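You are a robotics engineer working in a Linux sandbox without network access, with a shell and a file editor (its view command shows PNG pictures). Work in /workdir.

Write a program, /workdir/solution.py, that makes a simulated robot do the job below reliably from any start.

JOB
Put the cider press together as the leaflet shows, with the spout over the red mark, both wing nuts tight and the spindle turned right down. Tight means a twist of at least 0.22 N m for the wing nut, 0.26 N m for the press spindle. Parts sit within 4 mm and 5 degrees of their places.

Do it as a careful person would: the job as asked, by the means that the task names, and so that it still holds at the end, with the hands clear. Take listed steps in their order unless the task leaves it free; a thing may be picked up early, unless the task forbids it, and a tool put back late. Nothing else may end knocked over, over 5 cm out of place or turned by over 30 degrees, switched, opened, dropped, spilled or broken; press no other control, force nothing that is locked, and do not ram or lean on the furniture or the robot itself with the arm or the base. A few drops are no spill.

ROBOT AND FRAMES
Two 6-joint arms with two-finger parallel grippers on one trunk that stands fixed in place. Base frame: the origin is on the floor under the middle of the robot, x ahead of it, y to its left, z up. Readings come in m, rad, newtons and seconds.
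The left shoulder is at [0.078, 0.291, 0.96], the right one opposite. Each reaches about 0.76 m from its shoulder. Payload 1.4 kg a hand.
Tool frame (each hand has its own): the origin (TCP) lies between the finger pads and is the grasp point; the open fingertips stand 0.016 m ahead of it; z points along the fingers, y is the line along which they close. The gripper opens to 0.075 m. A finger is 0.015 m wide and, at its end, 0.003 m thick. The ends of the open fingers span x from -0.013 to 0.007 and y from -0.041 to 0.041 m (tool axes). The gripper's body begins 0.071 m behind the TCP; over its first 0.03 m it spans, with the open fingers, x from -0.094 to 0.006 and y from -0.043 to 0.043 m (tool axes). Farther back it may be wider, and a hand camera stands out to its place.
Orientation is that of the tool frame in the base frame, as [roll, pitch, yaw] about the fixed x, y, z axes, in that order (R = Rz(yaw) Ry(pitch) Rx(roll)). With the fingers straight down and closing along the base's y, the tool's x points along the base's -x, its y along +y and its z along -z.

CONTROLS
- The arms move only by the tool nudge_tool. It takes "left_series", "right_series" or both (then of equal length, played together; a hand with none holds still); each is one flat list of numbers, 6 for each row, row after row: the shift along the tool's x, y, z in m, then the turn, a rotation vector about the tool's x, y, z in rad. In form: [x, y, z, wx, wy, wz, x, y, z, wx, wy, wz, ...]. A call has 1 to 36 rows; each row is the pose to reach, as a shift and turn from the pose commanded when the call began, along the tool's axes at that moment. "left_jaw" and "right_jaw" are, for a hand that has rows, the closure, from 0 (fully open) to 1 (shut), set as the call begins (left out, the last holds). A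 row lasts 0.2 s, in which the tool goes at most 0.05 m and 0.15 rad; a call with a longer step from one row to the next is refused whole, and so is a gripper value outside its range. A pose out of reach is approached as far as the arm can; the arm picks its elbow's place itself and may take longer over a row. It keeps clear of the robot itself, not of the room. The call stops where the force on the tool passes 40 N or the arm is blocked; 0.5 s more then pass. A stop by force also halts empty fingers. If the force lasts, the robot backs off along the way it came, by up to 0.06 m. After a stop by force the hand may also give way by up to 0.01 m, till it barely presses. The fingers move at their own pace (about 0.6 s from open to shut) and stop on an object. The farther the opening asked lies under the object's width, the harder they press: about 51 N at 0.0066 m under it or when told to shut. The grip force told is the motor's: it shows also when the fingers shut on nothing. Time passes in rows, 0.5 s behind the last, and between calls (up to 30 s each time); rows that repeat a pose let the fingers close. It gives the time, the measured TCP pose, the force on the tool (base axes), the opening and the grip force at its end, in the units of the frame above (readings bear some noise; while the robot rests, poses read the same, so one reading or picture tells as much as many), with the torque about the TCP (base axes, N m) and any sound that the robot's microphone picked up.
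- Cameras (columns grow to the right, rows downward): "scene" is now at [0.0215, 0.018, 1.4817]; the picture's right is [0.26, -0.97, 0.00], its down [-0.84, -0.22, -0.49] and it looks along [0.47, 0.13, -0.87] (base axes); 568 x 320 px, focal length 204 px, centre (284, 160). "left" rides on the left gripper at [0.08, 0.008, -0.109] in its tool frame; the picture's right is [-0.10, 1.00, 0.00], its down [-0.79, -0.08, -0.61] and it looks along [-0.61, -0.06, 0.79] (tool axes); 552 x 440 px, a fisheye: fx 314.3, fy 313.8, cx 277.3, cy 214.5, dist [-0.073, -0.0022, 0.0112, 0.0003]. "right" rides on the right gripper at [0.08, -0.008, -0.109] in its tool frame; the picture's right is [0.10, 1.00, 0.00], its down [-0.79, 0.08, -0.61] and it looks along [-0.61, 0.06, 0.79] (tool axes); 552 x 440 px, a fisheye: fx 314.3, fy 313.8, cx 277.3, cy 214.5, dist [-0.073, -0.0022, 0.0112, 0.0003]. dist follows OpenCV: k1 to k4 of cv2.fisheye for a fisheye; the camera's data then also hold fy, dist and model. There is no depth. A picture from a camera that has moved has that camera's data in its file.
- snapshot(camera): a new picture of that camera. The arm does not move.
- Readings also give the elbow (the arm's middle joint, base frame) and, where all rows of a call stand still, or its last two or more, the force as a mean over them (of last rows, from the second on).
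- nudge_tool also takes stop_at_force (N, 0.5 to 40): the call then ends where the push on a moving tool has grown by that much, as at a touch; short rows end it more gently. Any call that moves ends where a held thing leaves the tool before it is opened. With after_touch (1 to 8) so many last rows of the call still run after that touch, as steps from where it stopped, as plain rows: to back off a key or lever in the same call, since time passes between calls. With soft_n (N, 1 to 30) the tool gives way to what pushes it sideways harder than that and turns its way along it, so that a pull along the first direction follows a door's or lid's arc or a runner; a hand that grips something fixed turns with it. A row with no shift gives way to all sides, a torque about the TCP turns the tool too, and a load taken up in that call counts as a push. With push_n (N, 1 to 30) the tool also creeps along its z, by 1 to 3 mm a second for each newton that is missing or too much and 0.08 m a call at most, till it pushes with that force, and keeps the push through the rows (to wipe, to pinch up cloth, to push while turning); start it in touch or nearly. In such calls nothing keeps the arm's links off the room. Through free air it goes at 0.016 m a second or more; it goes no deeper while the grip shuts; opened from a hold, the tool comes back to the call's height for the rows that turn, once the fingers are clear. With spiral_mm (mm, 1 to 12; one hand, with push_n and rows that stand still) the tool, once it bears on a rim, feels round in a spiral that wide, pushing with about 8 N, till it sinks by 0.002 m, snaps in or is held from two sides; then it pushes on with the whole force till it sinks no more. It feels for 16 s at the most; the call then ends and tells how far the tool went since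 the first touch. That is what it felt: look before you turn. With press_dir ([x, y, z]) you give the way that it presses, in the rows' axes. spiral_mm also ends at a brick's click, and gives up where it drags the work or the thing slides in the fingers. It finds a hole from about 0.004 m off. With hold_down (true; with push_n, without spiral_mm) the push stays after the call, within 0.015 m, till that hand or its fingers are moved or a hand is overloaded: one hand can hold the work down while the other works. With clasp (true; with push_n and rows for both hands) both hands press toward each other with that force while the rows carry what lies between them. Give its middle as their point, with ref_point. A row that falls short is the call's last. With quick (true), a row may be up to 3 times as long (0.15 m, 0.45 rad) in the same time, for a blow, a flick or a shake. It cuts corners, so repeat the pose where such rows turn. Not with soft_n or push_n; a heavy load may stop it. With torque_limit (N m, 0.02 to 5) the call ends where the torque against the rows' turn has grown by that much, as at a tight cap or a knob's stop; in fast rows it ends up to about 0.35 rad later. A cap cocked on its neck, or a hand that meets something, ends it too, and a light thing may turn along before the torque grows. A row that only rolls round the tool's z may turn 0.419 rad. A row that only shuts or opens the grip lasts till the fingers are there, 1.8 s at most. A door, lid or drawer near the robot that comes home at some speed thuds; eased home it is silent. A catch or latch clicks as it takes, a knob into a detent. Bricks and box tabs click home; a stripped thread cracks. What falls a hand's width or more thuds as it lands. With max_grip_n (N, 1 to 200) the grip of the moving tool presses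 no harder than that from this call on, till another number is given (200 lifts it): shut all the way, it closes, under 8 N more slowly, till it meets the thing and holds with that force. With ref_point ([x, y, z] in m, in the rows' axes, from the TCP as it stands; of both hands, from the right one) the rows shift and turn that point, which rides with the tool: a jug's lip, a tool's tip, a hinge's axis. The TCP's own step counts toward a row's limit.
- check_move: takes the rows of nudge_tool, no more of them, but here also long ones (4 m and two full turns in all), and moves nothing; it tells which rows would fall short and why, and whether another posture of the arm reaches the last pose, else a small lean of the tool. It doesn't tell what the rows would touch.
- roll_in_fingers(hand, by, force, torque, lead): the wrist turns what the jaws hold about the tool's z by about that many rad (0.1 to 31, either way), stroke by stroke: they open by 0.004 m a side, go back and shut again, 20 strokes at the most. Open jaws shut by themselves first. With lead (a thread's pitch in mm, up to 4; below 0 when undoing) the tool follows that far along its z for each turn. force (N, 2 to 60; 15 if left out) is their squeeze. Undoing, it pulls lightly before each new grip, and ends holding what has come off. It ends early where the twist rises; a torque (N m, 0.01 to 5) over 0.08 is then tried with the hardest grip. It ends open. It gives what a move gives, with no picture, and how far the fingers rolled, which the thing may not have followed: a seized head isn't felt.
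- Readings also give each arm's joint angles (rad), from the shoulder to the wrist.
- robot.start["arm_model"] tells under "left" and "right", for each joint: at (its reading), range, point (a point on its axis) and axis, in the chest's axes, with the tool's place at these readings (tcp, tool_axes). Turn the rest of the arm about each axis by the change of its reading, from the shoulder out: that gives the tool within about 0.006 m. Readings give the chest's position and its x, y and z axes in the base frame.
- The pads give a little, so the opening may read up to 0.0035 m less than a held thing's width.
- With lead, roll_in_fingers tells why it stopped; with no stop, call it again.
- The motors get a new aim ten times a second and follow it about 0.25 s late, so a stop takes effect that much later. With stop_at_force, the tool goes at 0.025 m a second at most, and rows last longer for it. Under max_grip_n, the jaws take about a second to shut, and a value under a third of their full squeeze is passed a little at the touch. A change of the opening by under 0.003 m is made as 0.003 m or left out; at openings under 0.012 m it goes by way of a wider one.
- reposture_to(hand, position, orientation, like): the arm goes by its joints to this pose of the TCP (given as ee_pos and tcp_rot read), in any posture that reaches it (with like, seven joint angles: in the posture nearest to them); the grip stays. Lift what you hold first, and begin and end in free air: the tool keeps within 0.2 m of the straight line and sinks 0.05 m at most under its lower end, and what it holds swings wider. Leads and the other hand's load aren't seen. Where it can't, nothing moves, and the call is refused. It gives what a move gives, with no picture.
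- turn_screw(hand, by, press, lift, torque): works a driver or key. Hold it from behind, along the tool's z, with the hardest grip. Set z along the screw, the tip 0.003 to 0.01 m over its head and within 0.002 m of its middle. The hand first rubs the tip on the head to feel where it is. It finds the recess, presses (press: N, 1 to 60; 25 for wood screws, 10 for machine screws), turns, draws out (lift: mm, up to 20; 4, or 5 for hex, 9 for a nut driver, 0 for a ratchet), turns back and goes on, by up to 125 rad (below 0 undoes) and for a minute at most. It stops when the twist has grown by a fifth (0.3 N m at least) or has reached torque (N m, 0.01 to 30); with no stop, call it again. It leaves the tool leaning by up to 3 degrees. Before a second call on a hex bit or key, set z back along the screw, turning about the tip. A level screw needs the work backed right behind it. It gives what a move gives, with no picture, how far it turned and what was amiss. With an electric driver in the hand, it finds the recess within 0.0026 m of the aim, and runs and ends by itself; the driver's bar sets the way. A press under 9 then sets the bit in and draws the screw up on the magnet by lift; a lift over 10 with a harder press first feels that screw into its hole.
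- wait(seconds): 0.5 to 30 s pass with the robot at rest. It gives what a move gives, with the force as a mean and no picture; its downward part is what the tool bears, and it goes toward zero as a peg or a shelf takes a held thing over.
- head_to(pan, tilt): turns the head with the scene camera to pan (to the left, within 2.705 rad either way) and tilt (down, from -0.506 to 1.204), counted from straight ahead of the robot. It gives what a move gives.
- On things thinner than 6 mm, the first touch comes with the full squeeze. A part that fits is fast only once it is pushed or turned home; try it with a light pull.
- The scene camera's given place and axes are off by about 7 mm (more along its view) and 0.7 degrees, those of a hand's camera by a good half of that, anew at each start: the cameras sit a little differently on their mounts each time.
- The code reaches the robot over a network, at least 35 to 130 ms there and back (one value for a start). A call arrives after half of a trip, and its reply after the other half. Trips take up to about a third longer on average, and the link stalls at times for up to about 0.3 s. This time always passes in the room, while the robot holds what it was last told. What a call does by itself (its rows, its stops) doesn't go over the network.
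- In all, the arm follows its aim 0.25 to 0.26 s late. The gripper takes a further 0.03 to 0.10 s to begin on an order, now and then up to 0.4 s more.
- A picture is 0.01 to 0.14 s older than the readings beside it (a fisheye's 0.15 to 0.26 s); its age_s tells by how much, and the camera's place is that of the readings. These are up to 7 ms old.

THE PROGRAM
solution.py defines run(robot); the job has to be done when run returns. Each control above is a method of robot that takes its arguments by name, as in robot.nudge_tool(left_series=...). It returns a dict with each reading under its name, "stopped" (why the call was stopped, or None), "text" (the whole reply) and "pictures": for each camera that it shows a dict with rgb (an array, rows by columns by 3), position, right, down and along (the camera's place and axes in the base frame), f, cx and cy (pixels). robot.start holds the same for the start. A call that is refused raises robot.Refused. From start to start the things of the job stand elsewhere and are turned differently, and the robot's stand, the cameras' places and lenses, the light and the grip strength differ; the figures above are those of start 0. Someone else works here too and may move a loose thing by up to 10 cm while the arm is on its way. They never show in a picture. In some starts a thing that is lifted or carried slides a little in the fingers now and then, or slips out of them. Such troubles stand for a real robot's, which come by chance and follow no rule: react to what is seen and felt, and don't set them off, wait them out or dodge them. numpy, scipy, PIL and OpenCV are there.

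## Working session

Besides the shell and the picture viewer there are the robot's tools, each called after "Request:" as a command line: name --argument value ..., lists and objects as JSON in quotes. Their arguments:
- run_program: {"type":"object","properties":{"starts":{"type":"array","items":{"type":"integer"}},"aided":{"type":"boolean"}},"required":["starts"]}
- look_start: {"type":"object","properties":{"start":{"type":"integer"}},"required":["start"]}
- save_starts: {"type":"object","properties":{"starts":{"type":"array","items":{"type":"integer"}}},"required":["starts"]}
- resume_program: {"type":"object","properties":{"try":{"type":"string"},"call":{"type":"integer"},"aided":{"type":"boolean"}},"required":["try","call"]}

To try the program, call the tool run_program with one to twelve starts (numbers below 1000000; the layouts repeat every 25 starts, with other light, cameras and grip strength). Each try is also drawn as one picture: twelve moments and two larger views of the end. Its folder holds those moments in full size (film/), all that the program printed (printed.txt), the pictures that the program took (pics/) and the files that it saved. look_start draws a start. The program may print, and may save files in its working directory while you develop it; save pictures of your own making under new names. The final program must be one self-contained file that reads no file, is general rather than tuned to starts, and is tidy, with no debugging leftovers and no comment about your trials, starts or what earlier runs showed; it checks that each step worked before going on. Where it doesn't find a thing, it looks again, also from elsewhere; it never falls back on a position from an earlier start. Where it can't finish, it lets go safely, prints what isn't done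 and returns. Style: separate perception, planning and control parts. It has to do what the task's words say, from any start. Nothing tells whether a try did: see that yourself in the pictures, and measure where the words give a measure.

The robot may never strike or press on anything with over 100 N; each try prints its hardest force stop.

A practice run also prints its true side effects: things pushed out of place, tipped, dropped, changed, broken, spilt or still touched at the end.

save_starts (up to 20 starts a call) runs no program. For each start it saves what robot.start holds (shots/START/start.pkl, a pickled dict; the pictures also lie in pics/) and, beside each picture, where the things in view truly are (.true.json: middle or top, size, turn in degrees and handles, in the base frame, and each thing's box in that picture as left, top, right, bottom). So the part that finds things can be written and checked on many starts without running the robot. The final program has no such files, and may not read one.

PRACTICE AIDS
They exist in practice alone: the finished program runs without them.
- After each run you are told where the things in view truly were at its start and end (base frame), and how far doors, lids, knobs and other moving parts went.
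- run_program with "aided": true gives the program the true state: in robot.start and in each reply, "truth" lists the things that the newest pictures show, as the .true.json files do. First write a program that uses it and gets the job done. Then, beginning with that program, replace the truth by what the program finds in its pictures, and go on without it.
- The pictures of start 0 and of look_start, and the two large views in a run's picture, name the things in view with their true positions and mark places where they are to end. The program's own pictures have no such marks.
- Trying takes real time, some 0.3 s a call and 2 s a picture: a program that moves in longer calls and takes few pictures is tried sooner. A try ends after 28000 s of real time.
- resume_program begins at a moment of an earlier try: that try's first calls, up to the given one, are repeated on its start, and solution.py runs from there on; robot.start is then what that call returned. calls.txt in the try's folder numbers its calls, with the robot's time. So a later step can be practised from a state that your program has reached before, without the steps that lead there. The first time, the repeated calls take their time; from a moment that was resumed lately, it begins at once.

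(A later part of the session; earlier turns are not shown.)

View /workdir/view/a.png

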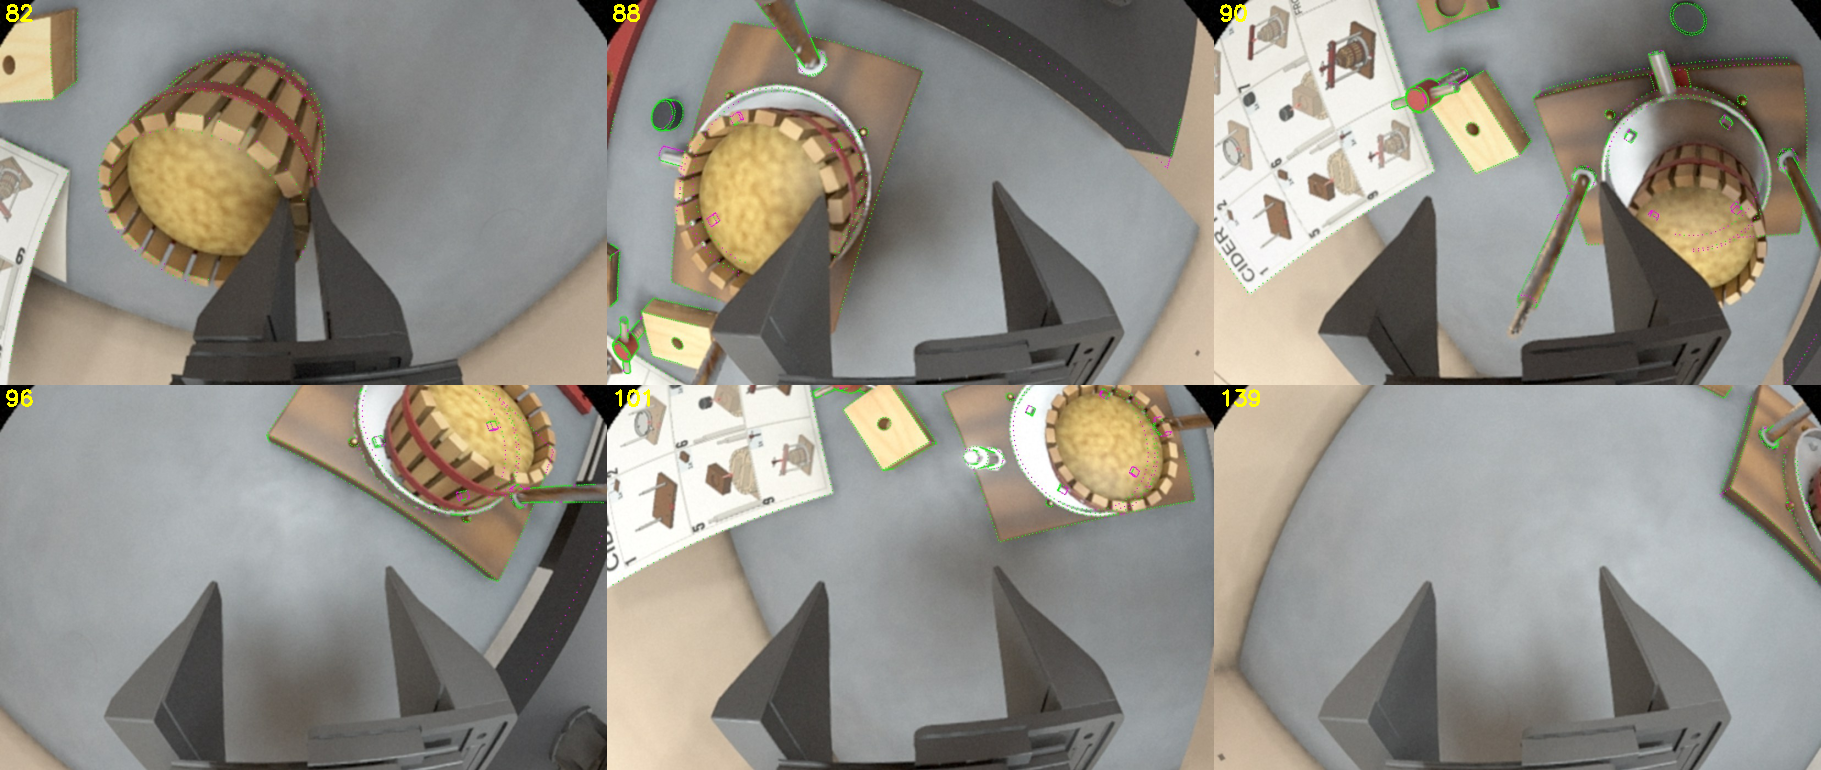

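```bash
cd /workdir && sed -n 150,385p src/10_models.py
```

```text
SHAPES = {kind: make().finish() for kind, make in dict(
    frame=frame_shape, pan=pan_shape, basket=basket_shape, board=board_shape, block=block_shape, pad=pad_shape,
    beam=beam_shape, nut=nut_shape, spindle=spindle_shape, rest=rest_shape, leaflet=leaflet_shape,
    platform=platform_shape).items()}
TABLE_TOP = Shape(1)
TABLE_TOP.box(4, 4, 0, TABLE)
ORDER = ("pan", "basket", "board", "block", "pad", "beam", "nut", "spindle")      # as in the leaflet
STACK, VESSELS = ORDER[:5], ORDER[:2]

# The colours that a part shows at some of its points.
PAINT = dict(
    frame=[("red", [(x, -0.08, BASE_TOP) for x in (-0.008, 0, 0.008)]),
           ("wood", [(x, y, BASE_TOP) for x in (-0.1, 0.1) for y in (-0.06, -0.04, 0.04, 0.06)])],
    pan=[("grey", [(x, y, PAN_FLOOR) for x in (-0.03, 0.03) for y in (-0.03, 0.03)])],
    basket=[("wood", [(x, y, PULP) for x in (-0.02, 0.02) for y in (-0.02, 0.02)])],
    board=[("wood", [(x, y, 0.01) for x in (-0.02, 0, 0.02) for y in (0.01, 0.03)])],
    block=[("wood", [(x, y, 0.011) for x in (-0.012, 0.012) for y in (-0.025, 0, 0.025)])],
    pad=[("grey", [(x, y, 0.011) for x in (-0.006, 0.006) for y in (-0.006, 0.006)])],
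    beam=[("red", [(x, 0, 0.009) for x in (-0.08, -0.06, -0.04, 0.04, 0.06, 0.08)])],
    nut=[("grey", [(-0.015, 0, 0.014), (-0.007, 0, 0.006), (0, 0, 0.005), (0.007, 0, 0.006), (0.015, 0, 0.014)])],
    spindle=[("red", [(x, y, BAR_Z) for x in (-0.004, 0.004) for y in (-0.004, 0.004)])],
    rest=[("wood", [(x, y, 0.025) for x in (-0.03, 0.03) for y in (-0.015, 0.015)])],
    leaflet=[("grey", [(x, 0.154 * t, 0.265 * t) for x in np.linspace(-0.2, 0.2, 9) for t in (0.1, 0.5, 0.9)])])

# The share of its edges that a picture shows of a part that is clearly there.
CLEARLY = dict(frame=0.52, pan=0.42, basket=0.48, board=0.57, block=0.62, pad=0.58, beam=0.6, nut=0.42, spindle=0.42,
               rest=0.62, leaflet=0.6)

# How a part may come to lie on the table, other than upright: turned by so many degrees about its x or its y.
TIPPED = dict(basket=[(90, 0)], board=[(90, 0), (126, 0), (180, 0), (-137, 0)], block=[(90, 0), (0, 90)], pad=[(90, 0)],
              beam=[(90, 0)], nut=[(90, 0), (122.5, 0), (180, 0)], spindle=[(84, 0), (180, 0)])

# From up to so many degrees a part falls back into a lie from which it can be fitted.
RIGHTS_ITSELF = dict(basket=38, board=55, block=55, pad=41, beam=50, nut=43, spindle=128)


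def grounded(kind, turns):
    """The poses of a part that is turned so, touches the plane z = 0 and has its middle over the origin."""
    shape = SHAPES[kind]
    return np.array([shift(*-apply(T, shape.middle)[:2], -min(apply(T, shape.samples[:, 0])[:, 2].min(), 0)) @ T
                     for T in turns])


def lies_of(kind, most=180):
    """The ways in which a part lies on the table: upright, then tipped, by so many degrees at the most."""
    turns = [(x, y, 0) for x, y in [(0, 0)] + TIPPED.get(kind, [])]
    return grounded(kind, pose(rotation(np.clip(turns, -most, most) * DEG)))


def fallen(kind, T):
    """Whether a part in that lie has to be turned over before it can be fitted. The spindle may lie on its side."""
    return tilt_of(T) > 2 if kind == "spindle" else tipped(T)


def usual_lies_of(kind):
    return lies_of(kind)[~fallen(kind, lies_of(kind))]


def all_lies_of(kind):
    """The ways in which a part lies on the table, with one side on something else, or wholly on the frame's base."""
    lies, slants = lies_of(kind), np.array([-28, -14, 14, 28]) * DEG
    slanted = [slant @ pose(lie[:3, :3]) for lie in lies for axis in (EX, EY) for slant in turn(axis, slants)]
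    return np.vstack([lies, grounded(kind, slanted), shift(z=BASE_TOP) @ lies])


def propped(kind, T):
    """Whether a part in that lie would need more than the table under it."""
    return (np.abs((shift(z=-TABLE) @ T)[..., None, 2, :] - lies_of(kind)[:, 2]) @ [1, 1, 1, 10]).min(-1) > 0.15


def round_pinches(count, radius, z, width):
    axes = [np.array([np.cos(a), np.sin(a), 0]) for a in np.arange(count) * (2 if radius else 1) * np.pi / count]
    return [(radius * axis + z * EZ, axis, width, 0) for axis in axes]


# Where a part can be pinched: the point, the line along which the fingers close, the width, and a penalty.
# A LOOSE pinch doesn't hold the part true enough to fit it, and a WEAK one only serves to drag it.
LOOSE, WEAK = 2.0, 5.0
PINCHES = dict(
    pan=round_pinches(24, PAN_RIM, 0.016, 0.003),
    basket=round_pinches(20, BASKET_RIM, 0.082, 0.007),
    board=[((x, RIB_Y, 0.024), EY, 0.012, 15 * abs(x)) for x in (-0.018, -0.009, 0, 0.009, 0.018)]
    + [((0, RIB_Y, 0.026), EX, 0.056, 1.0), ((0, 0.023, 0.006), EY, 0.044, LOOSE)]
    + [((x, y, 0.007), EZ, 0.014, LOOSE) for y in (0.007, 0.036) for x in (-0.012, 0.012)],
    block=[((0, y, 0.012), EX, 0.044, 15 * abs(y)) for y in (-0.02, -0.01, 0, 0.01, 0.02)]
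    + [((0, y, 0.014), EX, 0.044, LOOSE) for y in (-0.028, 0.028)]
    + [((x, y, 0.011), EZ, 0.022, LOOSE) for x in (-0.01, 0.01) for y in (-0.024, 0.024)],
    pad=round_pinches(12, 0, 0.016, 0.03),
    beam=[((x, 0, 0.009), EY, 0.032, 20 * abs(x) if abs(x) < 0.05 else WEAK) for x in np.arange(-7, 8) * 0.015]
    + [((0.02, y, 0.009), EZ, 0.018, LOOSE) for y in (-0.006, 0.006)],
    nut=[((0, 0, 0.0055), rotation(a * EZ) @ EY, 0.018, abs(a)) for a in np.arange(-2, 3) * 0.25]
    + [((0, 0, 0.015), EX, 0.04, 0.2)] + [((0, y, 0.012), EX, 0.04, LOOSE) for y in (-0.002, 0.002)],
    spindle=[((0, 0, SPINDLE_TOP - 0.009), EY, 0.026, 0.3)]
    + [((0, 0, z), rotation(a * EZ) @ EX, 0.014, 0.6 - 8 * z if z > 0.02 else WEAK)
       for z in (0.008, 0.018, 0.028, 0.038, 0.048) for a in np.arange(-3, 4) * 0.2]
    + [((x, 0, BAR_Z), rotation(a * EX) @ EZ, 0.009, LOOSE) for x in (-0.028, 0.028) for a in np.arange(-3, 4) * 0.2])

# How a screw is turned: the pitch, the height over the table at which it is home, and the pinches across its axis,
# each with the fingers' yaw, the height of their lowest corner, how far above that they bear, and the width.
Thread = namedtuple("Thread", "pitch home twists")
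THREADS = dict(
    nut=Thread(0.00125, SHOULDER + BEAM_TOP, [(np.pi / 2, 0.009, 0.0065, 0.04)]
               + [(yaw, 0.0035, 0.0045, 0.018) for yaw in np.arange(-2, 3) * 0.17]),
    spindle=Thread(0.005, 0.172, [(yaw, 0.071, 0.006, 0.026) for yaw in np.arange(-3, 4) * 0.17]))

OPEN = 0.075
EYE = (0.08, 0, -0.109)     # about where the camera sits, in the tool's axes
PAD_CORNERS = np.array([(-0.0314, 0, -0.018), (-0.0139, 0, 0.008), (-0.0052, 0, 0.016), (0.0053, 0, 0.016),
                        (0.0053, 0, -0.018)])


def finger_outline(side, eye):
    """The open fingers as the hand's camera sees them."""
    S = Shape(0.0015)
    inner = list(PAD_CORNERS[:4]) + [(0.0053, 0.0027, 0.016)]
    for finger, thickness in ((-1, (0.0066, 0.0128, 0.0215, 0.0252)), (1, (0.007, 0.0133, 0.022, 0.0268))):
        outer = [(0.0032, y, z) for y, z in zip(thickness, (0, -0.02, -0.04, -0.052))]
        points = (np.array(inner + outer) + OPEN / 2 * EY) * [1, finger if side == "right" else -finger, 1]
            S.line(a, b, unit(eye - a))
    return S.finish()


def gripper_shape(opening):
    S = Shape(0.01)
    waist = [(-0.02, 0, 0), (0.0055, 0, 0), (0.004, 0.007, 0), (-0.02, 0.005, 0)]
    tip = [(x, y, 0.016) for x in (-0.0052, 0.0053) for y in (0, 0.003)] + [(-0.0139, 0, 0.008)]
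    root = [(-0.07, 0, -0.065), (0.006, 0, -0.065), (0.004, 0.023, -0.04), (0.004, 0.029, -0.065),
            (-0.07, 0.027, -0.065)]
    for s, points in itertools.product((-1, 1), (waist + tip, waist + root)):
        S.hull((np.array(points) + opening / 2 * EY) * [1, s, 1], edges=False)
    S.box(0.1, 0.13, -0.2, -0.055, shift(-0.044), edges=False)
    return S


def hand_balls():
    """Balls that fill the shut hand: x, y, z in the tool's axes, radius, and the opening's share that adds to y."""
    finger = [(0.0138, 0.0022, (-0.004, 0.003)), (0.007, 0.003, (-0.011, -0.004, 0.003)),
              (-0.003, 0.004, (-0.018, -0.008, 0.002)), (-0.014, 0.006, (-0.024, -0.012, 0)),
              (-0.028, 0.009, (-0.032, -0.017, -0.003)), (-0.044, 0.012, (-0.047, -0.026, -0.006)),
              (-0.058, 0.014, (-0.064, -0.036, -0.008)), (-0.072, 0.016, (-0.088, -0.05, -0.008))]
    balls = [(x, s * r, z, r, s / 2) for z, r, xs in finger for x in xs for s in (-1, 1)]
    balls += [(x, y, -0.092, 0.02, 0) for x in (-0.08, -0.044, -0.008) for y in (-0.032, 0, 0.032)]
    balls += [(-0.083, 0, -0.108, 0.024, 0), (-0.044, 0, -0.125, 0.035, 0), (-0.044, 0, -0.166, 0.04, 0)]
    balls += [(x, 0, -0.128, 0.014, 0) for x in (0.005, 0.03, 0.055)] + [(0.088, 0, -0.12, 0.025, 0)]
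    return np.array(balls)


HAND_BALLS = hand_balls()


class Kinematics:
    """One arm: the ideal chain of its readings, and the true one, whose faults are learnt from pictures."""

    LOW = np.array([-2.583, -1.536, 0.035, -1.536, 0.035, -2.059])
    HIGH = np.array([3.019, 2.059, 3.054, 1.536, 3.107, 2.059])
    LEVERS = np.array([0.55, 0.55, 0.4, 0.28, 0.2, 0.14])       # about how far the hand moves for each joint's turn
    MASSES = ((1, 1.47, (0, 0, 0.13)), (2, 0.98, (-0.05, 0, 0.12)), (3, 0.47, (0, 0, 0.055)),
              (4, 0.4, (0, 0, 0)), (5, 0.6, (0.01, 0, 0.07)))
    # joint offsets, joint sag per N m, place of the base, place of the tool, and the slack in the joints
    FAULT_SPREAD = np.r_[0.015, 0.02, 0.025, 0.035, 0.035, 0.045, 0, 0.002, 0.003, 0.01, 0.015, 0.01,
                         [0.004] * 3, 0.012, 0.02, 0.005, [0.0012] * 3, [0.005] * 3,
                         0.002, 0.0015, 0.002, 0.003, 0.0035, 0.004]
    SLACK = slice(24, 30)

    def __init__(self, side):
        self.sign = 1 if side == "left" else -1
        self.base = np.array([0.06, 0.3 * self.sign, 0.96])
        self.axes = np.array([-self.sign * EZ, EY, EY, EY, -self.sign * EX, -self.sign * EZ])
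        self.faults = np.zeros(len(self.FAULT_SPREAD))

    def chain(self, q):
        """The six links' frames and the tool's."""
        angles = np.asarray(q) - [0, 0, 0, 0, np.pi / 2, 0]
        steps = (self.base, (0.02, 0, 0), (0, 0, 0.264), (-0.06, 0, 0.245), (0, 0, 0.0739), (0, 0, 0))
        frames = [np.eye(4)]
        for i, step in enumerate(steps):
            frames.append(frames[-1] @ pose(rotation(angles[..., i, None] * self.axes[i]), step))
        return frames[1:] + [frames[-1] @ shift(0.044, 0, 0.1663)]

    def gravity(self, q):
        frames = self.chain(q)
        weights = [(k, -9.81 * mass * EZ, (frames[k] @ np.r_[centre, 1])[..., :3]) for k, mass, centre in self.MASSES]
        return np.stack([(frames[j][..., :3, :3] @ self.axes[j] * sum(
            np.cross(centre - frames[j][..., :3, 3], force) for k, force, centre in weights if k >= j)).sum(-1)
            for j in range(6)], -1)

    def true_chain(self, q, faults=None):
        f = self.faults if faults is None else faults
        stand = pose(p=self.base) @ from_twist(f[..., 12:18]) @ pose(p=-self.base)
        frames = self.chain(q + f[..., :6] + f[..., 6:12] * self.gravity(q) + f[..., self.SLACK])
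        return [stand @ F for F in frames[:-1]] + [stand @ frames[-1] @ from_twist(f[..., 18:24])]

    def balls(self, q, opening):
        """Centres and radii of balls that fill the hand, the wrist and the forearm, and the tool's pose."""
        frames = self.true_chain(q)
        hand = HAND_BALLS[:, :3] + np.multiply.outer(np.multiply.outer(opening, HAND_BALLS[:, 4]), EY)
        wrist = [(0, 0, 0), (-0.05, 0, 0.03), (-0.062, 0, 0.074)]
        forearm = [(-0.06, 0, z) for z in (0.02, 0.08, 0.14, 0.2)]
        centres = [apply(frames[6], hand), apply(frames[3], wrist), apply(frames[2], forearm)]
        return np.concatenate(centres, -2), np.r_[HAND_BALLS[:, 3], [0.045] * 7], frames[6]

    def ideal_joints(self, T):
        """Joint angles for ideal tool poses, and how far they are from the limits (negative: out of reach)."""
        x, z = T[..., :3, 0], T[..., :3, 2]
        wrist = T[..., :3, 3] - 0.044 * x - 0.1663 * z - self.base
        bearing = np.arctan2(wrist[..., 1], wrist[..., 0])
        out = np.stack([np.cos(bearing), np.sin(bearing), 0 * bearing], -1)
        pitch = wrap(np.arctan2((z * out).sum(-1), z[..., 2]) - 2.6) + 2.6
        ahead = out * np.cos(pitch)[..., None] - EZ * np.sin(pitch)[..., None]
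        u = norm(wrist[..., :2]) - 0.02 - 0.0739 * np.sin(pitch)
        w = wrist[..., 2] - 0.0739 * np.cos(pitch)
        upper, fore = 0.264, np.hypot(0.245, 0.06)
        stretch = (u * u + w * w - upper ** 2 - fore ** 2) / (2 * upper * fore)
        bend = np.arccos(np.clip(stretch, -1, 1))
        shoulder = np.arctan2(u, w) - np.arctan2(fore * np.sin(bend), upper + fore * np.cos(bend))
        elbow = bend + np.arctan2(0.06, 0.245)
        q = np.stack([-self.sign * bearing, shoulder, elbow, pitch - shoulder - elbow,
                      np.arccos(np.clip(-self.sign * (z * np.cross(EZ, out)).sum(-1), -1, 1)),
                      -self.sign * np.arctan2((np.cross(ahead, x) * z).sum(-1), (ahead * x).sum(-1))], -1)
        return q, np.minimum(np.minimum(q - self.LOW, self.HIGH - q).min(-1), 3 * (0.99 - stretch))

    def overhead(self, x, y, z, yaw=None):
        """The tool at that point, as nearly fingers down as the arm gets it there, its camera looking along yaw."""
        bearing = np.arctan2(y - self.base[1], x - self.base[0])
        roll = 0 if yaw is None else yaw - bearing
        T = upright(x, y, z, bearing) @ turn(EY, -np.arange(90) * DEG) @ turn(EZ, roll) @ turn(EY, np.pi)
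        return T[np.argmax(self.joints(T, 1)[1] > 0.1)]

    def joints(self, T, rounds=3):
        """Joint readings at which the tool truly has these poses, and their distance from the limits."""
        aim = T
        for _ in range(rounds):
            q, _ = self.ideal_joints(aim)
            aim = T @ inv(self.true_chain(q)[-1]) @ self.chain(q)[-1]
        return self.ideal_joints(aim)
```

```bash
cd /workdir && cat src/30_planning.py | sed -n 1,330p
```

```text
# ======================================================================== planning

Grasp = namedtuple("Grasp", "pose width opening cost")      # the pose is the tool's, in the part's axes
Move = namedtuple("Move", "side grasp goal final")
Haul = namedtuple("Haul", "side grasp way")                 # the way is a series of motions from where the part lies
HOVER = 0.015                                               # how far above its way in a carried part arrives
LIFT = 0.03                                                 # how far a part is raised before it is carried
HOP = 0.048                                                 # how far a hauled part is raised to pass over others
GOOD = 3.0                                                  # a move that costs less is taken at once
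STEP = 10 * DEG                                             # strokes are planned in such steps
LEANS = np.r_[-65:-10:5, -10:10:2.5, 10:36:5] * DEG          # how the hand may lean at a screw
CLEAR = 0.02                                                # how far the fingers rise to get clear of a screw
BACK = 0.04                                                 # how far the hand comes and goes along its fingers
CREEP = 2.2 * DEG                                           # the block is laid so far clockwise, as it creeps back
HIGH = 1.06                                                 # at this height the hand is above everything
VERGE = 0.06                                                # parts are best laid this far from the table's edge
YARD = (0.24, -0.3), (0.6, 0.5)                             # the corners of the area in which parts are laid aside
WALL = 0.675                                                # the room is known to be free up to this y


def select(grasps, index):
    return Grasp(*(np.asarray(field)[index] for field in grasps))


def hand_room(shape, tools, opening):
    """How far the hand is from a shape, for tool poses in the shape's axes."""
    centres = apply(tools, HAND_BALLS[:, :3] + np.multiply.outer(np.multiply.outer(opening, HAND_BALLS[:, 4]), EY))
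    return (shape.distance(centres.reshape(-1, 3)).reshape(centres.shape[:-1]) - HAND_BALLS[:, 3]).min(-1)


def shuts_freely(shape, grasps):
    """Whether the pads' long edges, with some play, stay clear of the shape's wider parts."""
    edge = np.linspace(PAD_CORNERS[:2], PAD_CORNERS[1:3], 8).reshape(-1, 3) - 0.0035 * EX
    points = apply(grasps.pose @ shift(y=np.outer((-1, 1), grasps.width / 2 + 0.002)), edge)
    return (shape.distance(points.reshape(-1, 3)) > 0).reshape(points.shape[:-1]).all((0, 2))


@functools.cache
def pinches_of(kind):
    """One grasp for each pinch and each way round of the fingers, with the TCP at the pinch."""
    found = []
    for (point, axis, width, cost), sign in itertools.product(PINCHES[kind], (1, -1)):
        y, z = sign * axis, EX if abs(axis[2]) > 0.5 else EZ
        found.append((pose(np.stack([np.cross(y, z), y, z], 1), point), width, width, cost))
    return Grasp(*map(np.array, zip(*found)))


def varied(pinches, swing, depth, gape, tilt=0.0, twist=0.0):
    """Grasps that come from that side, end that far behind the pinch, open that much wider, and are that much askew."""
    skew = np.hypot(tilt, twist)
    tools = pinches.pose @ turn(EY, swing) @ turn(EX, tilt) @ turn(EZ, twist) @ shift(0.0005, 0, -depth)
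    return Grasp(tools, pinches.width, np.minimum(pinches.width + gape + 0.03 * skew, OPEN),
                 pinches.cost + 50 * depth + 40 * (0.016 - gape) + 2 * skew)


@functools.cache
def grasps_of(kind, below=LOOSE):
    """The grasps at a kind's better pinches, from every side. For fitting it, the camera has to look down on it."""
    pinches, shape = pinches_of(kind), SHAPES[kind]
    index, swing, depth = map(np.array, zip(*itertools.product(
        np.flatnonzero(pinches.cost < below), np.arange(48) * np.pi / 24, (0.012, 0.0095, 0.007, 0.003))))
    grasps = varied(select(pinches, index), swing, depth, 0.016)
    for back, gape, room in ((0, 0.002, -0.0005), (0, 0.016, 0.0015), (0.01, 0.016, 0.0015), (0.02, 0.016, 0.0015)):
        grasps = select(grasps, hand_room(shape, grasps.pose @ shift(z=-back), grasps.width + gape) > room)
    eye_over_top = apply(grasps.pose, [EYE])[:, 0, 2] - 2 * shape.middle[2]
    grasps = grasps._replace(cost=grasps.cost + 30 * np.maximum(0.058 - eye_over_top, 0) * (kind != "spindle"))
    return select(grasps, (eye_over_top > 0.018) | (below > LOOSE))


def fingertips(lean, low, bearing):
    """The tool leaning about y, with the pads' lowest corner at that height and the part that bears on the z axis."""
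    T = turn(EY, np.pi + lean)
    rim = apply(T, np.linspace(PAD_CORNERS[:-1], PAD_CORNERS[1:], 60).reshape(-1, 3))
    chord = rim[rim[:, 2] < rim[:, 2].min() + bearing, 0]
    return shift(-(chord.min() + chord.max()) / 2, 0, low - rim[:, 2].min()) @ T


@functools.cache
def twists_of(kind):
    """All grasps by which a screw can be turned."""
    return Grasp(*map(np.array, zip(*[
        (turn(EZ, yaw + flip) @ fingertips(lean, low, bearing), width, width + 0.016,
         abs(wrap(yaw, np.pi / 2)) - 20 * width)
        for yaw, low, bearing, width in THREADS[kind].twists for flip in (0, np.pi) for lean in LEANS])))


def plumb(T):
    return upright(*T[:3, 3], yaw_of(T))


def level_move(A, B):
    """The level shift and the turn about the vertical that lead from one pose toward another."""
    return upright(*B[:2, 3], A[2, 3], yaw_of(B)) @ inv(plumb(A))


def screwed(kind, angle):
    """The motion of a screw that is turned clockwise by that angle, in its own axes."""
    return shift(z=-THREADS[kind].pitch * np.asarray(angle) / (2 * np.pi)) @ turn(EZ, -angle)


def seats(world, body, creep=CREEP):
    """The poses that a part may have in the press, and from how far above them its way is narrow."""
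    frame = world["frame"].pose

    def on(base, height, count):
        return upright(*base[:2, 3], TABLE + height, yaw_of(frame) + np.arange(count) * 2 * np.pi / count)

    twins = [other.pose for other in world.all(body.kind) if other.fitted and other is not body]
    floor = BASE_TOP + PAN_FLOOR
    if body.kind == "pan":
        return on(frame, BASE_TOP, 1), 0.008
    if body.kind == "basket":
        return on(frame, floor, 20), 0.008
    if body.kind == "board":
        poses = on((frame + world["basket"].pose) / 2, floor + PULP, 2) @ shift(y=0.0004)
        return (poses[gap(poses, twins[0])[1] > np.pi / 2] if twins else poses), BASKET_TOP - PULP
    if body.kind == "block":
        return on(frame, floor + PULP + BOARD_TOP, 2) @ turn(EZ, -creep), 0.0
    if body.kind == "pad":
        return on((frame + world["block"].pose) / 2, floor + PULP + BOARD_TOP + RECESS, 24), BLOCK_TOP - RECESS
    if body.kind == "beam":
        return on(frame, SHOULDER, 2), ROD_TOP - SHOULDER
    if body.kind == "spindle":
        return on(world["beam"].pose, SHOULDER + BEAM_TOP - 0.004, 24), 0.004
    rods = [frame @ shift(x) for x in (-ROD_X, ROD_X)]
    return np.vstack([on(rod, ROD_TOP - 0.001, 24) for rod in rods
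                      if all(norm((rod - twin)[:2, 3]) > 0.05 for twin in twins)]), 0.001


def nearest_seat(world, body, creep=0.0):
    """The seat that the body is nearest to; one that may have any yaw has the body's."""
    poses = seats(world, body, creep)[0]
    distance, angle = gap(poses, body.pose)
    seat = poses[(distance + 0.01 * angle).argmin()]
    return upright(*seat[:3, 3], yaw_of(body.pose)) if len(poses) > 2 else seat


def held_as(body, grasp, count=1):
    """The grasp as the body now sits in the hand, as a list."""
    return Grasp(*(np.array([field] * count) for field in grasp._replace(pose=inv(body.pose))))


class Planner:
    """Finds grasps, resting places and free ways, from what the world model holds."""

    def __init__(self, world):
        self.world = world
        self.rng = np.random.default_rng(0)
        self.shunned = []       # tool poses at which a step went wrong

    @contextlib.contextmanager
    def at_turn_of(self, body):
        """Makes the world look as it will when all the parts before this one are in the press."""
        parts = self.world.parts()
        earlier = {other: other.pose for other in parts[:parts.index(body)] if not other.fitted}
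        try:
            for other in earlier:
                other.pose, other.fitted = seats(self.world, other)[0][0], True
            yield
        finally:
            for other, T in earlier.items():
                other.pose, other.fitted = T, False

    # ---- room

    def room(self, X, without=(), side=None, sight=0.08, floor=TABLE):
        """How far each point is from the table, the things, the robot and the other arm; exact up to sight."""
        flat = X.reshape(-1, 3)
        unseen = max([2 * body.shape.middle[2] for body in self.world.bodies if body.pose is None], default=0)
        least = np.minimum(flat[:, 2] - floor - unseen, WALL - flat[:, 1])
        sight = np.broadcast_to(sight, X.shape[:-1]).ravel()
        for body in self.world.known():
            if body not in without:
                T = self.world.place_of(body)
                near = norm(flat - apply(T, body.shape.middle)) < body.shape.radius + sight
                if near.any():
                    least[near] = np.minimum(least[near], body.shape.distance(apply(inv(T), flat[near])))
        for other in set(self.world.arms) - {side} if side else ():
            centres, sizes, _ = self.world.arms[other].balls(self.world.joints[other], OPEN)
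            for centre, size in zip(centres[sizes > 0.025], sizes[sizes > 0.025]):
                least = np.minimum(least, norm(flat - centre) - size - 0.07)
        return least.reshape(X.shape[:-1])

    def clearance(self, side, q, opening, load=None):
        """How much room the arm has at these joint angles, with the body that it may hold."""
        centres, radii, tool = self.world.arms[side].balls(q, opening)
        radii = radii + 0.03 * norm(centres - tool[..., None, :3, 3])
        least = (self.room(centres, [load], side, radii + 0.02) - radii).min(-1)
        if load:
            least = np.minimum(least, self.room(apply(tool @ load.pose, load.shape.bulk), [load], side, 0.02).min(-1))
        return least

    def hemmed(self, side, opening):
        """Whether the fingers would meet something if they went to that opening where they are."""
        openings = np.linspace(self.world.openings[side], opening, 8)
        room = self.clearance(side, np.tile(self.world.joints[side], (len(openings), 1)), openings)
        return room.min() < min(room[0] - 0.0005, 0.001)

    def way_out(self, side):
        """The shift by which the hand leaves a thing: back along the fingers, or straight up if that is freer."""
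        tool = self.world.tool(side)
        ways = np.array([-BACK * tool[:3, 2], LIFT * EZ])
        ease = self.judge(side, pose(p=ways[:, None] * [[0.5], [1]]) @ tool, self.world.openings[side], [])[0]
        return ways[np.minimum(ease + [0.3, 0], 1).argmax()]

    def body_room(self, body, poses):
        """How far the body would be from the other things at each of the poses."""
        points = apply(poses, body.shape.bulk)
        points[..., 2] = np.maximum(points[..., 2], TABLE + 0.012)
        return self.room(points, [body], sight=0.04, floor=0.0).min(-1)

    def judge(self, side, stations, opening, without):
        """For each series of tool poses: how many times the room that it needs the arm has, and what they cost."""
        opening, half = np.broadcast_to(opening, len(stations)), len(stations) // 2
        if stations.size > 80000:
            return np.hstack([self.judge(side, stations[part], opening[part], without) for part in np.s_[:half, half:]])
        arm, (ease, cost) = self.world.arms[side], np.full((2, len(stations)), [[-np.inf], [np.inf]])
        left = np.flatnonzero(stations[:, 0, 2, 2] < 0.1)
        for count in (1, None):
            left = left[arm.ideal_joints(stations[left, :count])[1].min(1) > -0.04] if len(left) else left
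        if len(left):
            q, margin = arm.joints(stations[left], 1)
            reached = margin.min(1) > 0.01
            left, q, margin = left[reached], q[reached], margin.min(1)[reached]
        if len(left):
            centres, radii, tools = arm.balls(q, opening[left, None])
            needed = 0.0007 + 0.05 * np.maximum(norm(centres - tools[..., None, :3, 3]) - 0.02, 0)
            free = ((self.room(centres, without, None, radii + 0.03) - radii) / needed).min((1, 2))
            sight_line = np.multiply.outer((0.2, 0.35, 0.5, 0.65), self.world.mounts[side][:3, 3])
            blind = self.room(apply(tools, sight_line), without, None, 0.01).min((1, 2)) < 0.006
            ease[left] = np.minimum(free, margin / 0.06)
            lean = np.pi - tilt_of(tools[:, 0])
            cost[left] = 1 / np.clip(free, 0.1, 5) + 0.03 / margin + 0.4 * lean ** 2 + 3 * blind
            for T in self.shunned:
                distance, angle = gap(tools[:, 0], T)
                cost[left] += (distance < 0.07) & (angle < 0.4)
        return ease, cost

    def rate(self, side, stations, opening, without, least_ease=1.0):
        """The cost of each series of tool poses; infinite where one is out of reach or touches something."""
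        ease, cost = self.judge(side, stations, opening, without)
        return np.where(ease > least_ease, cost, np.inf)

    # ---- views

    def sight(self, field, cameras, X, hidden=False):
        """How well a hand's camera, with that field of view, sees each point from each of the poses."""
        local = apply(inv(cameras), X)
        steep = np.maximum(cameras[:, 2, 3:] - X[:, 2], 0) / norm(local)
        quality = field.shows(field.project(local)) * np.minimum(0.33 / norm(local), 1) ** 2 * steep
        for row, camera in zip(quality, cameras) if hidden else ():
            for body in self.world.known():
                if body.sure:
                    back, open_to_view = inv(self.world.place_of(body)), np.flatnonzero(row)
                    row[open_to_view] *= ~body.shape.hides(apply(back, camera[:3, 3]), apply(back, X[open_to_view]))
        return quality

    def viewpoint(self, side, field, X, weights, taken, lowest):
        """The worth, side and tool pose of the best view of the points, away from the camera places taken."""
        arm = self.world.arms[side]
        q = self.rng.uniform([-1.1, -0.6, 0.5, -0.8, 0.9, -1.9], [1.0, 1.1, 2.5, 1.4, 2.2, 1.9], (4000, 6))
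        tools = arm.true_chain(q)[-1]
        cameras = tools @ self.world.mounts[side]
        good = (tools[:, 2, 3] > lowest) & (tools[:, 2, 3] < 1.12) & (cameras[:, 2, 2] < -0.3) & (tools[:, 0, 3] > 0.2)
        for place in taken:
            good &= norm(cameras[:, :3, 3] - place) > 0.1
        good = np.flatnonzero(good)
        good = good[self.clearance(side, q[good], OPEN) > 0.018]
        good = good[np.argsort(-self.sight(field, cameras[good], X) @ weights)[:25]]
        worth = self.sight(field, cameras[good], X, hidden=True) @ weights
        return (worth.max(), side, tools[good[worth.argmax()]]) if len(good) else (-1, side, None)

    # ---- grasps and moves

    def rate_grasps(self, side, body, grasps, poses, rise=LIFT, least_ease=1.0):
        """For each pose of the body and each grasp, the cost of taking it up there or of setting it down."""
        tools = (poses[:, None] @ grasps.pose).reshape(-1, 4, 4)
        stations = np.stack([tools, shift(z=rise) @ tools, tools @ shift(z=-BACK / 2), tools @ shift(z=-BACK)], 1)
        cost = self.rate(side, stations, np.tile(grasps.opening, len(poses)), [body], least_ease)
        return cost.reshape(len(poses), len(grasps.pose))

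    def shortlist(self, grasps, cost, count):
        """Good grasps, spread over all that work, and their costs."""
        order = np.argsort(cost + self.rng.uniform(0, 0.7, len(cost)))[:count]
        order = order[np.isfinite(cost[order])]
        return select(grasps, order), cost[order]

    def best_move(self, body, picks, poses, rise):
        """The cheapest way to bring the body to each of the poses: its cost, and the move."""
        costs, moves = np.full(len(poses), np.inf), [None] * len(poses)
        for side, (grasps, cost) in picks.items():
            total = cost + self.rate_grasps(side, body, grasps, poses, rise)
            for i in np.flatnonzero(total.min(1, initial=np.inf) < costs):
                costs[i], moves[i] = total[i].min(), Move(side, select(grasps, total[i].argmin()), poses[i], False)
        return costs, moves

    def inset(self, body, poses):
        """How far the body would lie within that part of the table which is surely there."""
        points = apply(poses, body.shape.bulk)[..., :2]
        return -np.max([(points @ edge[:2]).max(-1) + edge[2] for edge in self.world.table()], 0)

    def free_spots(self, body, count, area=YARD, lies=None):
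        """Poses in which the body would lie clear of everything; first those far from things and from the verge."""
        if lies is None:
            lies = (lies_of if fallen(body.kind, self.world.place_of(body)) else usual_lies_of)(body.kind)
        lies = np.vstack([lies, lies[tipped(lies) & (body.kind != "board")] @ turn(EZ, np.pi)])
        x, y, yaw = self.rng.uniform([*area[0], -np.pi], [*area[1], np.pi], (3000, 3)).T
        poses = upright(x, y, TABLE, yaw) @ self.rng.choice(lies, len(x))
        poses = poses[self.inset(body, poses) > 0]
        free = np.minimum(self.body_room(body, poses), 0.04)
        merit = free + 0.4 * np.minimum(self.inset(body, poses), VERGE) - self.rng.uniform(0, 0.015, len(free))
        order = np.argsort(-merit)
        return poses[order[free[order] > 0.012][:count]]

    def higher_lies(self, body, count):
        """Free poses in which a fallen body is more nearly upright, to fall the rest of the way; the best first."""
        angles = RIGHTS_ITSELF[body.kind] * np.array([0, 0.55, 0.8, 1, np.inf])
        lies = np.vstack([lies_of(body.kind, angle)[1:] for angle in angles])
        spots = self.free_spots(body, count, YARD, lies[tilt_of(lies) < tilt_of(body.pose) - 0.6])
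        drops = self.rng.choice([0, 0.012], len(spots))
        return (shift(z=drops) @ spots)[np.argsort(tilt_of(spots) + 40 * drops)]

    def prospects(self, body, spots):
        """For each spot, the cost of taking the body on from there; if nothing will do, the handier spots cost less."""
        with self.at_turn_of(body):
            grasps, (goals, entry) = grasps_of(body.kind), seats(self.world, body)
            if body.fallen:
                grasps, goals = grasps_of(body.kind, WEAK), np.vstack([goals, self.higher_lies(body, 30)])
```

```bash
cd /workdir && cat src/30_planning.py | sed -n 330,590p
```

```text
                grasps, goals = grasps_of(body.kind, WEAK), np.vstack([goals, self.higher_lies(body, 30)])
                grasps = select(grasps, hand_room(TABLE_TOP, body.pose @ grasps.pose, grasps.opening) > 0)
            few = select(grasps, self.rng.permutation(len(grasps.cost))[:12000 // len(goals)])
            placing = {side: self.rate_grasps(side, body, few, goals, entry + HOVER).min(0) for side in self.world.arms}
            onward = {side: self.shortlist(few, cost + few.cost, 60) for side, cost in placing.items()}
            cost = self.best_move(body, onward, spots, LIFT)[0]
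            if cost.min() > 2 * GOOD and not body.fallen:
                anyhow = dict.fromkeys(self.world.arms, self.shortlist(few, few.cost + GOOD, 150))
                cost = np.minimum(cost, self.best_move(body, anyhow, spots, LIFT)[0])
        reach = np.min([norm(apply(spots, body.shape.middle)[:, 0] - arm.base) for arm in self.world.arms.values()], 0)
        cost = np.minimum(cost, 20 * (1 + np.abs(reach - 0.5 * body.fallen)))
        return cost + 50 * np.maximum(VERGE - self.inset(body, spots), 0)

    def picks(self, body, grasps, rise=LIFT):
        """For each hand, the cost of taking the body up by each of the grasps."""
        return {side: self.rate_grasps(side, body, grasps, body.pose[None], rise)[0] + grasps.cost
                for side in self.world.arms}

    def transfer(self, body):
        """The body's next move: straight to a seat, or to a spot from which it gets there; None if there is none."""
        grasps, (goals, entry) = grasps_of(body.kind), seats(self.world, body)
        here = self.picks(body, grasps, entry + HOVER if body.fitted else LIFT)
        picks = {side: self.shortlist(grasps, cost, 4000 // len(goals)) for side, cost in here.items()}
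        costs, moves = self.best_move(body, picks, goals, entry + HOVER)
        best, move = costs.min(), moves[costs.argmin()]
        move = move and move._replace(final=True)
        if best < GOOD or not np.isfinite(list(here.values())).any():
            return move
        spots = self.free_spots(body, 200)
        picks = {side: self.shortlist(grasps, cost, 60) for side, cost in here.items()}
        first, moves = self.best_move(body, picks, spots, LIFT)
        usable = np.flatnonzero(np.isfinite(first))
        total = 0.3 * first[usable] + self.prospects(body, spots[usable]) + 0.5 if len(usable) else [np.inf]
        return moves[usable[np.argmin(total)]] if np.min(total) < best else move

    def righting(self, body):
        """The move that leaves a fallen body most nearly upright; None if there is none."""
        grasps, spots = grasps_of(body.kind, WEAK), self.higher_lies(body, 400)
        picks = {side: self.shortlist(grasps, cost, 50) for side, cost in self.picks(body, grasps).items()}
        costs, moves = self.best_move(body, picks, spots, LIFT)
        return moves[np.argmin(costs + np.linspace(0, 8, len(spots)))] if len(spots) else None

    def handle(self, body):
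        """The move that shifts a part in the press back into its seat; None if there is none."""
        grasps = grasps_of(body.kind, WEAK)
        picks, seat = self.picks(body, grasps, 0.003), nearest_seat(self.world, body, CREEP)
        least, side, index = min((cost.min(), side, cost.argmin()) for side, cost in picks.items())
        return Move(side, select(grasps, index), seat, True) if least < np.inf else None

    def best_place(self, body, grasp, poses, rise):
        """Which of the poses suits the body as it now sits in the hand; None if the hand gets it to none."""
        cost = self.rate_grasps(body.hand, body, held_as(body, grasp), poses, rise, 0.2)[:, 0]
        cost += 0.3 * gap(poses, self.world.place_of(body))[1]
        if body.kind in THREADS:
            cost -= 0.3 * self.runs(body.hand, body, held_as(body, grasp, len(poses)), poses, np.pi / 2)[0]
        return cost.argmin() if np.isfinite(cost).any() else None

    def resting_place(self, body, grasp, wanted):
        """Where the held body can be let go: at a wanted spot, a roomy one, any free one, about here, or over one."""
        here = self.world.place_of(body)[:2, 3] + np.array([[-0.05], [0.05]])
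        choices = (shift(z=height) @ self.free_spots(body, count, area)
                   for height in (0, 0.016, 0.035) for count, area in ((300, YARD), (3000, YARD), (3000, here)))
        for spots in itertools.chain([] if wanted is None else [wanted[None]], choices):
            index = self.best_place(body, grasp, shift(z=0.004) @ spots, LIFT)      # the fingertips may graze the table
            if index is not None:
                return spots[index]
        raise Trouble(f"no place to put the {body.kind} down")

    # ---- hauls: short ways in a loose grasp, for things that lie badly

    def loose_grasps(self, side, body, least_ease):
        """Grasps, askew ones too, into which the hand comes down from straight above; the best first."""
        pinches, arm, count = pinches_of(body.kind), self.world.arms[side], 80000
        low, high = np.array([(-4, 0.003, 0.009, -0.4, -0.4), (4, 0.013, 0.016, 0.4, 0.4)])
        index, draws = self.rng.integers(len(pinches.cost), size=count), self.rng.uniform(low, high, (count, 5))
        draws[:, 3:] *= self.rng.random((count, 1))
        tools = body.pose @ varied(select(pinches, index), *draws.T).pose
        best = np.flatnonzero((tools[:, 2, 2] < -0.3) & (arm.ideal_joints(tools)[1] > 0))[:2500]
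        for scatter in (0, 0.1, 0.04, 0.02):
            index, draws = index[best], draws[best]
            draws = np.clip(draws + scatter * self.rng.normal(0, [1.2, 0.02, 0.02, 0.8, 0.8], draws.shape), low, high)
            grasps = varied(select(pinches, index), *draws.T)
            if not len(index):
                return grasps
            descent = shift(z=np.linspace(0, LIFT, 5)) @ (body.pose @ grasps.pose)[:, None]
            ease, cost = self.judge(side, descent, grasps.opening, [])
            ease = np.minimum(ease, 2 + hand_room(body.shape, grasps.pose, grasps.opening - 0.006) / 0.0005)
            square = varied(select(pinches, index), *draws.T[:3])
            ease[~shuts_freely(body.shape, square)] = -np.inf
            shove = np.maximum(-self.body_room(body, body.pose @ grasps.pose @ inv(square.pose)), 0)
            order = np.argsort(0.3 * np.minimum(cost + grasps.cost, 20) - np.minimum(ease, 2) + 80 * shove)
            best = order[:40].repeat(15)
        return select(grasps, order[ease[order] > least_ease][:60])

    def barred(self, body):
        """Whether the hands will hardly get at the body once its turn has come."""
        with self.at_turn_of(body):
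            return not (np.isfinite(list(self.picks(body, grasps_of(body.kind)).values())).any()
                        or any(len(self.loose_grasps(side, body, 1.5).cost) for side in self.world.arms))

    def hauls(self, side, body, least_ease, count=1500):
        """Ways by which a hand can drag the body, or hop it, to a free spot; with the grasps and the costs."""
        grasps = self.loose_grasps(side, body, least_ease)
        if not len(grasps.cost):
            return []
        grasps = select(grasps, self.rng.integers(len(grasps.cost), size=count))
        shares = np.r_[0, 0:1:9j, 1]
        x, y, yaw = self.rng.uniform([-0.15, -0.15, -1.2], [0.05, 0.15, 1.2], (count, 3)).T[..., None] * shares
        rise = np.where((grasps.cost < WEAK) & (self.rng.random(count) < 0.6), HOP, 0.002)
        ways = body.level_axes @ upright(x, y, np.outer(rise, np.r_[0, [1] * 9, 0]), yaw) @ inv(body.level_axes)
        tools = ways @ (body.pose @ grasps.pose)[:, None]
        cost = self.rate(side, np.hstack([tools, shift(z=LIFT) @ tools[:, -1:]]), grasps.opening, [body], least_ease)
        cost += 0.5 * grasps.cost + 5 * np.hypot(x, y)[:, -1] + 0.5 * np.abs(yaw[:, -1])
        good = np.flatnonzero(np.isfinite(cost) & (self.inset(body, ways[:, -1] @ body.pose) > 0))[:400]
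        room = self.body_room(body, ways[good] @ body.pose) if len(good) else np.zeros((0, 1))
        good = good[(room.min(1) > np.minimum(room[:, 0] - 0.001, 0.004)) & (room[:, -1] > 0.008)][:80]
        return [(Haul(side, select(grasps, i), ways[i]), cost[i]) for i in good]

    def haul(self, body, eases):
        """The haul that leaves the body best placed, at the first of the eases at which there is one; or else None."""
        for least_ease in eases:
            found = [entry for side in self.world.arms for entry in self.hauls(side, body, least_ease)]
            if found:
                hauls, costs = zip(*found)
                later = np.arange(-2, 3)[:, None]       # turns that further hauls could add
                axes = body.level_axes
                ends = np.array([haul.way[-1] for haul in hauls]) @ axes @ turn(EZ, later) @ inv(axes) @ body.pose
                onward = self.prospects(body, ends.reshape(-1, 4, 4)).reshape(len(later), -1) + 9 * np.sqrt(abs(later))
                return hauls[np.argmin(0.5 * np.array(costs) + onward.min(0))]
        return None

    # ---- screws

    def runs(self, side, body, grasps, poses, most, least_ease=1.0):
        """For each grasp of a screw at its pose, how far the hand turns it clockwise, and that stroke's cost."""
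        steps, total = np.full(len(grasps.pose), -1), np.zeros(len(grasps.pose))
        left = np.arange(len(steps))
        for step in range(int(most / STEP) + 1):
            tools = (poses @ screwed(body.kind, step * STEP) @ grasps.pose)[left]
            stations = np.stack([tools, shift(z=CLEAR) @ tools], 1)
            cost = self.rate(side, stations, grasps.opening[left], [body], least_ease)
            left, cost = left[np.isfinite(cost)], cost[np.isfinite(cost)]
            steps[left], total[left] = step, total[left] + cost
        return steps * STEP, total / np.maximum(steps + 1, 1) + grasps.cost

    def stroke(self, body, most, busy):
        """The best hand, grasp and angle for turning a screw on; the hand that is already busy there is preferred."""
        grasps, found = twists_of(body.kind), []
        for side in self.world.arms:
            runs, costs = self.runs(side, body, grasps, plumb(body.pose), most)
            merit = np.where(runs > 0, 2 * np.log(np.maximum(runs, STEP)) - costs + 2 * (side == busy), -np.inf)
            found.append((merit.max(), side, select(grasps, merit.argmax()), runs[merit.argmax()]))
        if max(found)[0] == -np.inf:
            raise Trouble(f"no hand can turn the {body.kind}")
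        return max(found)[1:]


class Route:
    """The search for a way of one arm that is clear of everything. A vessel in the hand stays upright."""

    BERTHS = 0.016, 0.01, 0.006     # the room that a way keeps, once it is away from its ends

    def __init__(self, planner, side, goal, opening):
        self.planner, self.side, self.opening, self.rng = planner, side, opening, planner.rng
        self.arm, self.load = planner.world.arms[side], planner.world.load(side)
        self.level = self.load is not None and self.load.kind in VESSELS
        self.ends = np.array([planner.world.joints[side], goal])
        self.end_room = planner.clearance(side, self.ends, opening, self.load)
        self.end_tools = self.arm.true_chain(self.ends)[-1]
        self.berth = self.BERTHS[0]

    def _lack(self, q, berth):
        """How much room is lacking for that berth at each of the joint angles."""
        tools = self.arm.true_chain(q)[-1]
        distance, angle = gap(tools[..., None, :, :], self.end_tools)
        needed = np.minimum((self.end_room - 0.002 + 7 * berth * (distance + 0.1 * angle)).min(-1), berth)
        spills = self.level and tilt_of(tools @ self.load.pose) > tilt_of(self.end_tools @ self.load.pose).max() + 0.2
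        return needed - self.planner.clearance(self.side, q, self.opening, self.load) + spills

    def _way(self, a, b, berth):
        """The free beginning of the straight way from a to b, and whether that is all of it."""
        q = np.linspace(a, b, int(100 * np.abs(b - a) @ self.arm.LEVERS) + 3)
        good = self._lack(q[1:], berth) < 0
        return (q[1:], True) if good.all() else (q[1:max(1, good.argmin() - 1)], False)

    def _column(self, end):
        """Paths that lead straight up from one of the ends."""
        q, margin = self.arm.joints(shift(z=np.linspace(0, 0.25, 81)) @ self.end_tools[end], 2)
        q[0] = self.ends[end]
        free = np.cumprod((margin[1:] > min(margin[0], 0.06) - 0.01) & (self._lack(q[1:], self.berth) < 0.001)).sum()
        return [q[:count + 1] for count in range(0, free + 1, 10)]

    def _waypoints(self, count):
        share = np.clip(self.rng.uniform(-0.6, 1.6, count), 0, 1)[:, None]
        q = self.ends[0] + share * (self.ends[1] - self.ends[0])
        scale = self.rng.uniform(0.1, 1, (count, 1))
        if self.level:
            poses = self.arm.true_chain(q)[-1] @ self.load.pose
            moved = poses[:, :3, 3] + scale * (self.rng.normal(0, 0.08, (count, 3)) + [0, 0, 0.1])
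            yaw = yaw_of(poses) + scale[:, 0] ** 2 * self.rng.normal(0, 1.2, count)
            q, margin = self.arm.joints(upright(*moved.T, yaw) @ inv(self.load.pose), 1)
        else:
            q = q + scale * self.rng.normal([0, -0.2, -0.1, 0, 0, 0], [0.25, 0.25, 0.25, 0.3, 0.25, 0.3], (count, 6))
            q, margin = self.arm.ideal_joints(self.arm.chain(q)[-1])
        q = q[margin > 0.03]
        return q[self.planner.clearance(self.side, q, self.opening, self.load) > self.berth / 2]

    def _grow(self, tree, target):
        """Extends the nearest path of the tree toward the target."""
        path = min(tree, key=lambda path: np.abs(path[-1] - target) @ self.arm.LEVERS)
        way, whole = self._way(path[-1], target, self.berth)
        if len(way):
            tree.append(np.vstack([path, way]))
        return np.vstack([path, way]), whole

    def _shorten(self, path):
        """Takes short cuts that have no less room than what they replace."""
        for _ in range(25):
            i, j = np.sort(np.clip(self.rng.integers(-len(path) // 4, len(path) * 5 // 4, 2), 0, len(path) - 1))
            way, whole = self._way(path[i], path[j], self.berth)
            if whole and len(way) < j - i:
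                old, new = (self._lack(q, self.BERTHS[0]).max(initial=0) for q in (path[i:j + 1], way))
                path = np.vstack([path[:i + 1], way, path[j + 1:]]) if new <= old else path
        return path

    def _widen(self, path):
        """Bends the way away from what it passes closely."""
        for _ in range(30):
            lack = np.maximum(self._lack(path, self.BERTHS[0]), 0)
            if lack.max() < 0.002:
                break
            i = (lack * self.rng.uniform(0.5, 1, len(path))).argmax()
            bend = np.interp(np.arange(len(path)), (max(i - 20, 0), i, min(i + 20, len(path) - 1)), (0, 1, 0))
            pushes = self.rng.normal(0, np.linspace(0, 0.006, 30), (6, 1, 30)).T / self.arm.LEVERS
            trials = path + bend[:, None] * pushes
            bent = trials[:, np.flatnonzero(bend)]
            margin = self.arm.ideal_joints(self.arm.chain(bent)[-1])[1].min(1)
            cost = (np.maximum(self._lack(bent, self.BERTHS[0]), 0) ** 3).sum(1) + (margin < min(margin[0], 0.03))
            path = trials[cost.argmin()]
        return path

    def find(self):
        """Closely spaced joint angles from here to the goal. Where no wide way is found, a narrower one will do."""
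        trees = [], []
        for self.berth, count in zip(self.BERTHS, (120, 300, 1500)):
            way, whole = self._way(*self.ends, self.berth)
            if whole:
                return self._widen(np.vstack([self.ends[0], way]))[1:]
            for end, tree in enumerate(trees):
                tree.extend(self._column(end))
            for i, waypoint in enumerate(self._waypoints(count * (1 + 2 * self.level))):
                one, _ = self._grow(trees[i % 2], waypoint)
                other, whole = self._grow(trees[1 - i % 2], one[-1])
                if whole:
                    path = np.vstack([one, other[-2::-1]])
                    return self._widen(self._shorten(path[::-1] if i % 2 else path))[1:]
        raise Trouble(f"no free way for the {self.side} arm")
```

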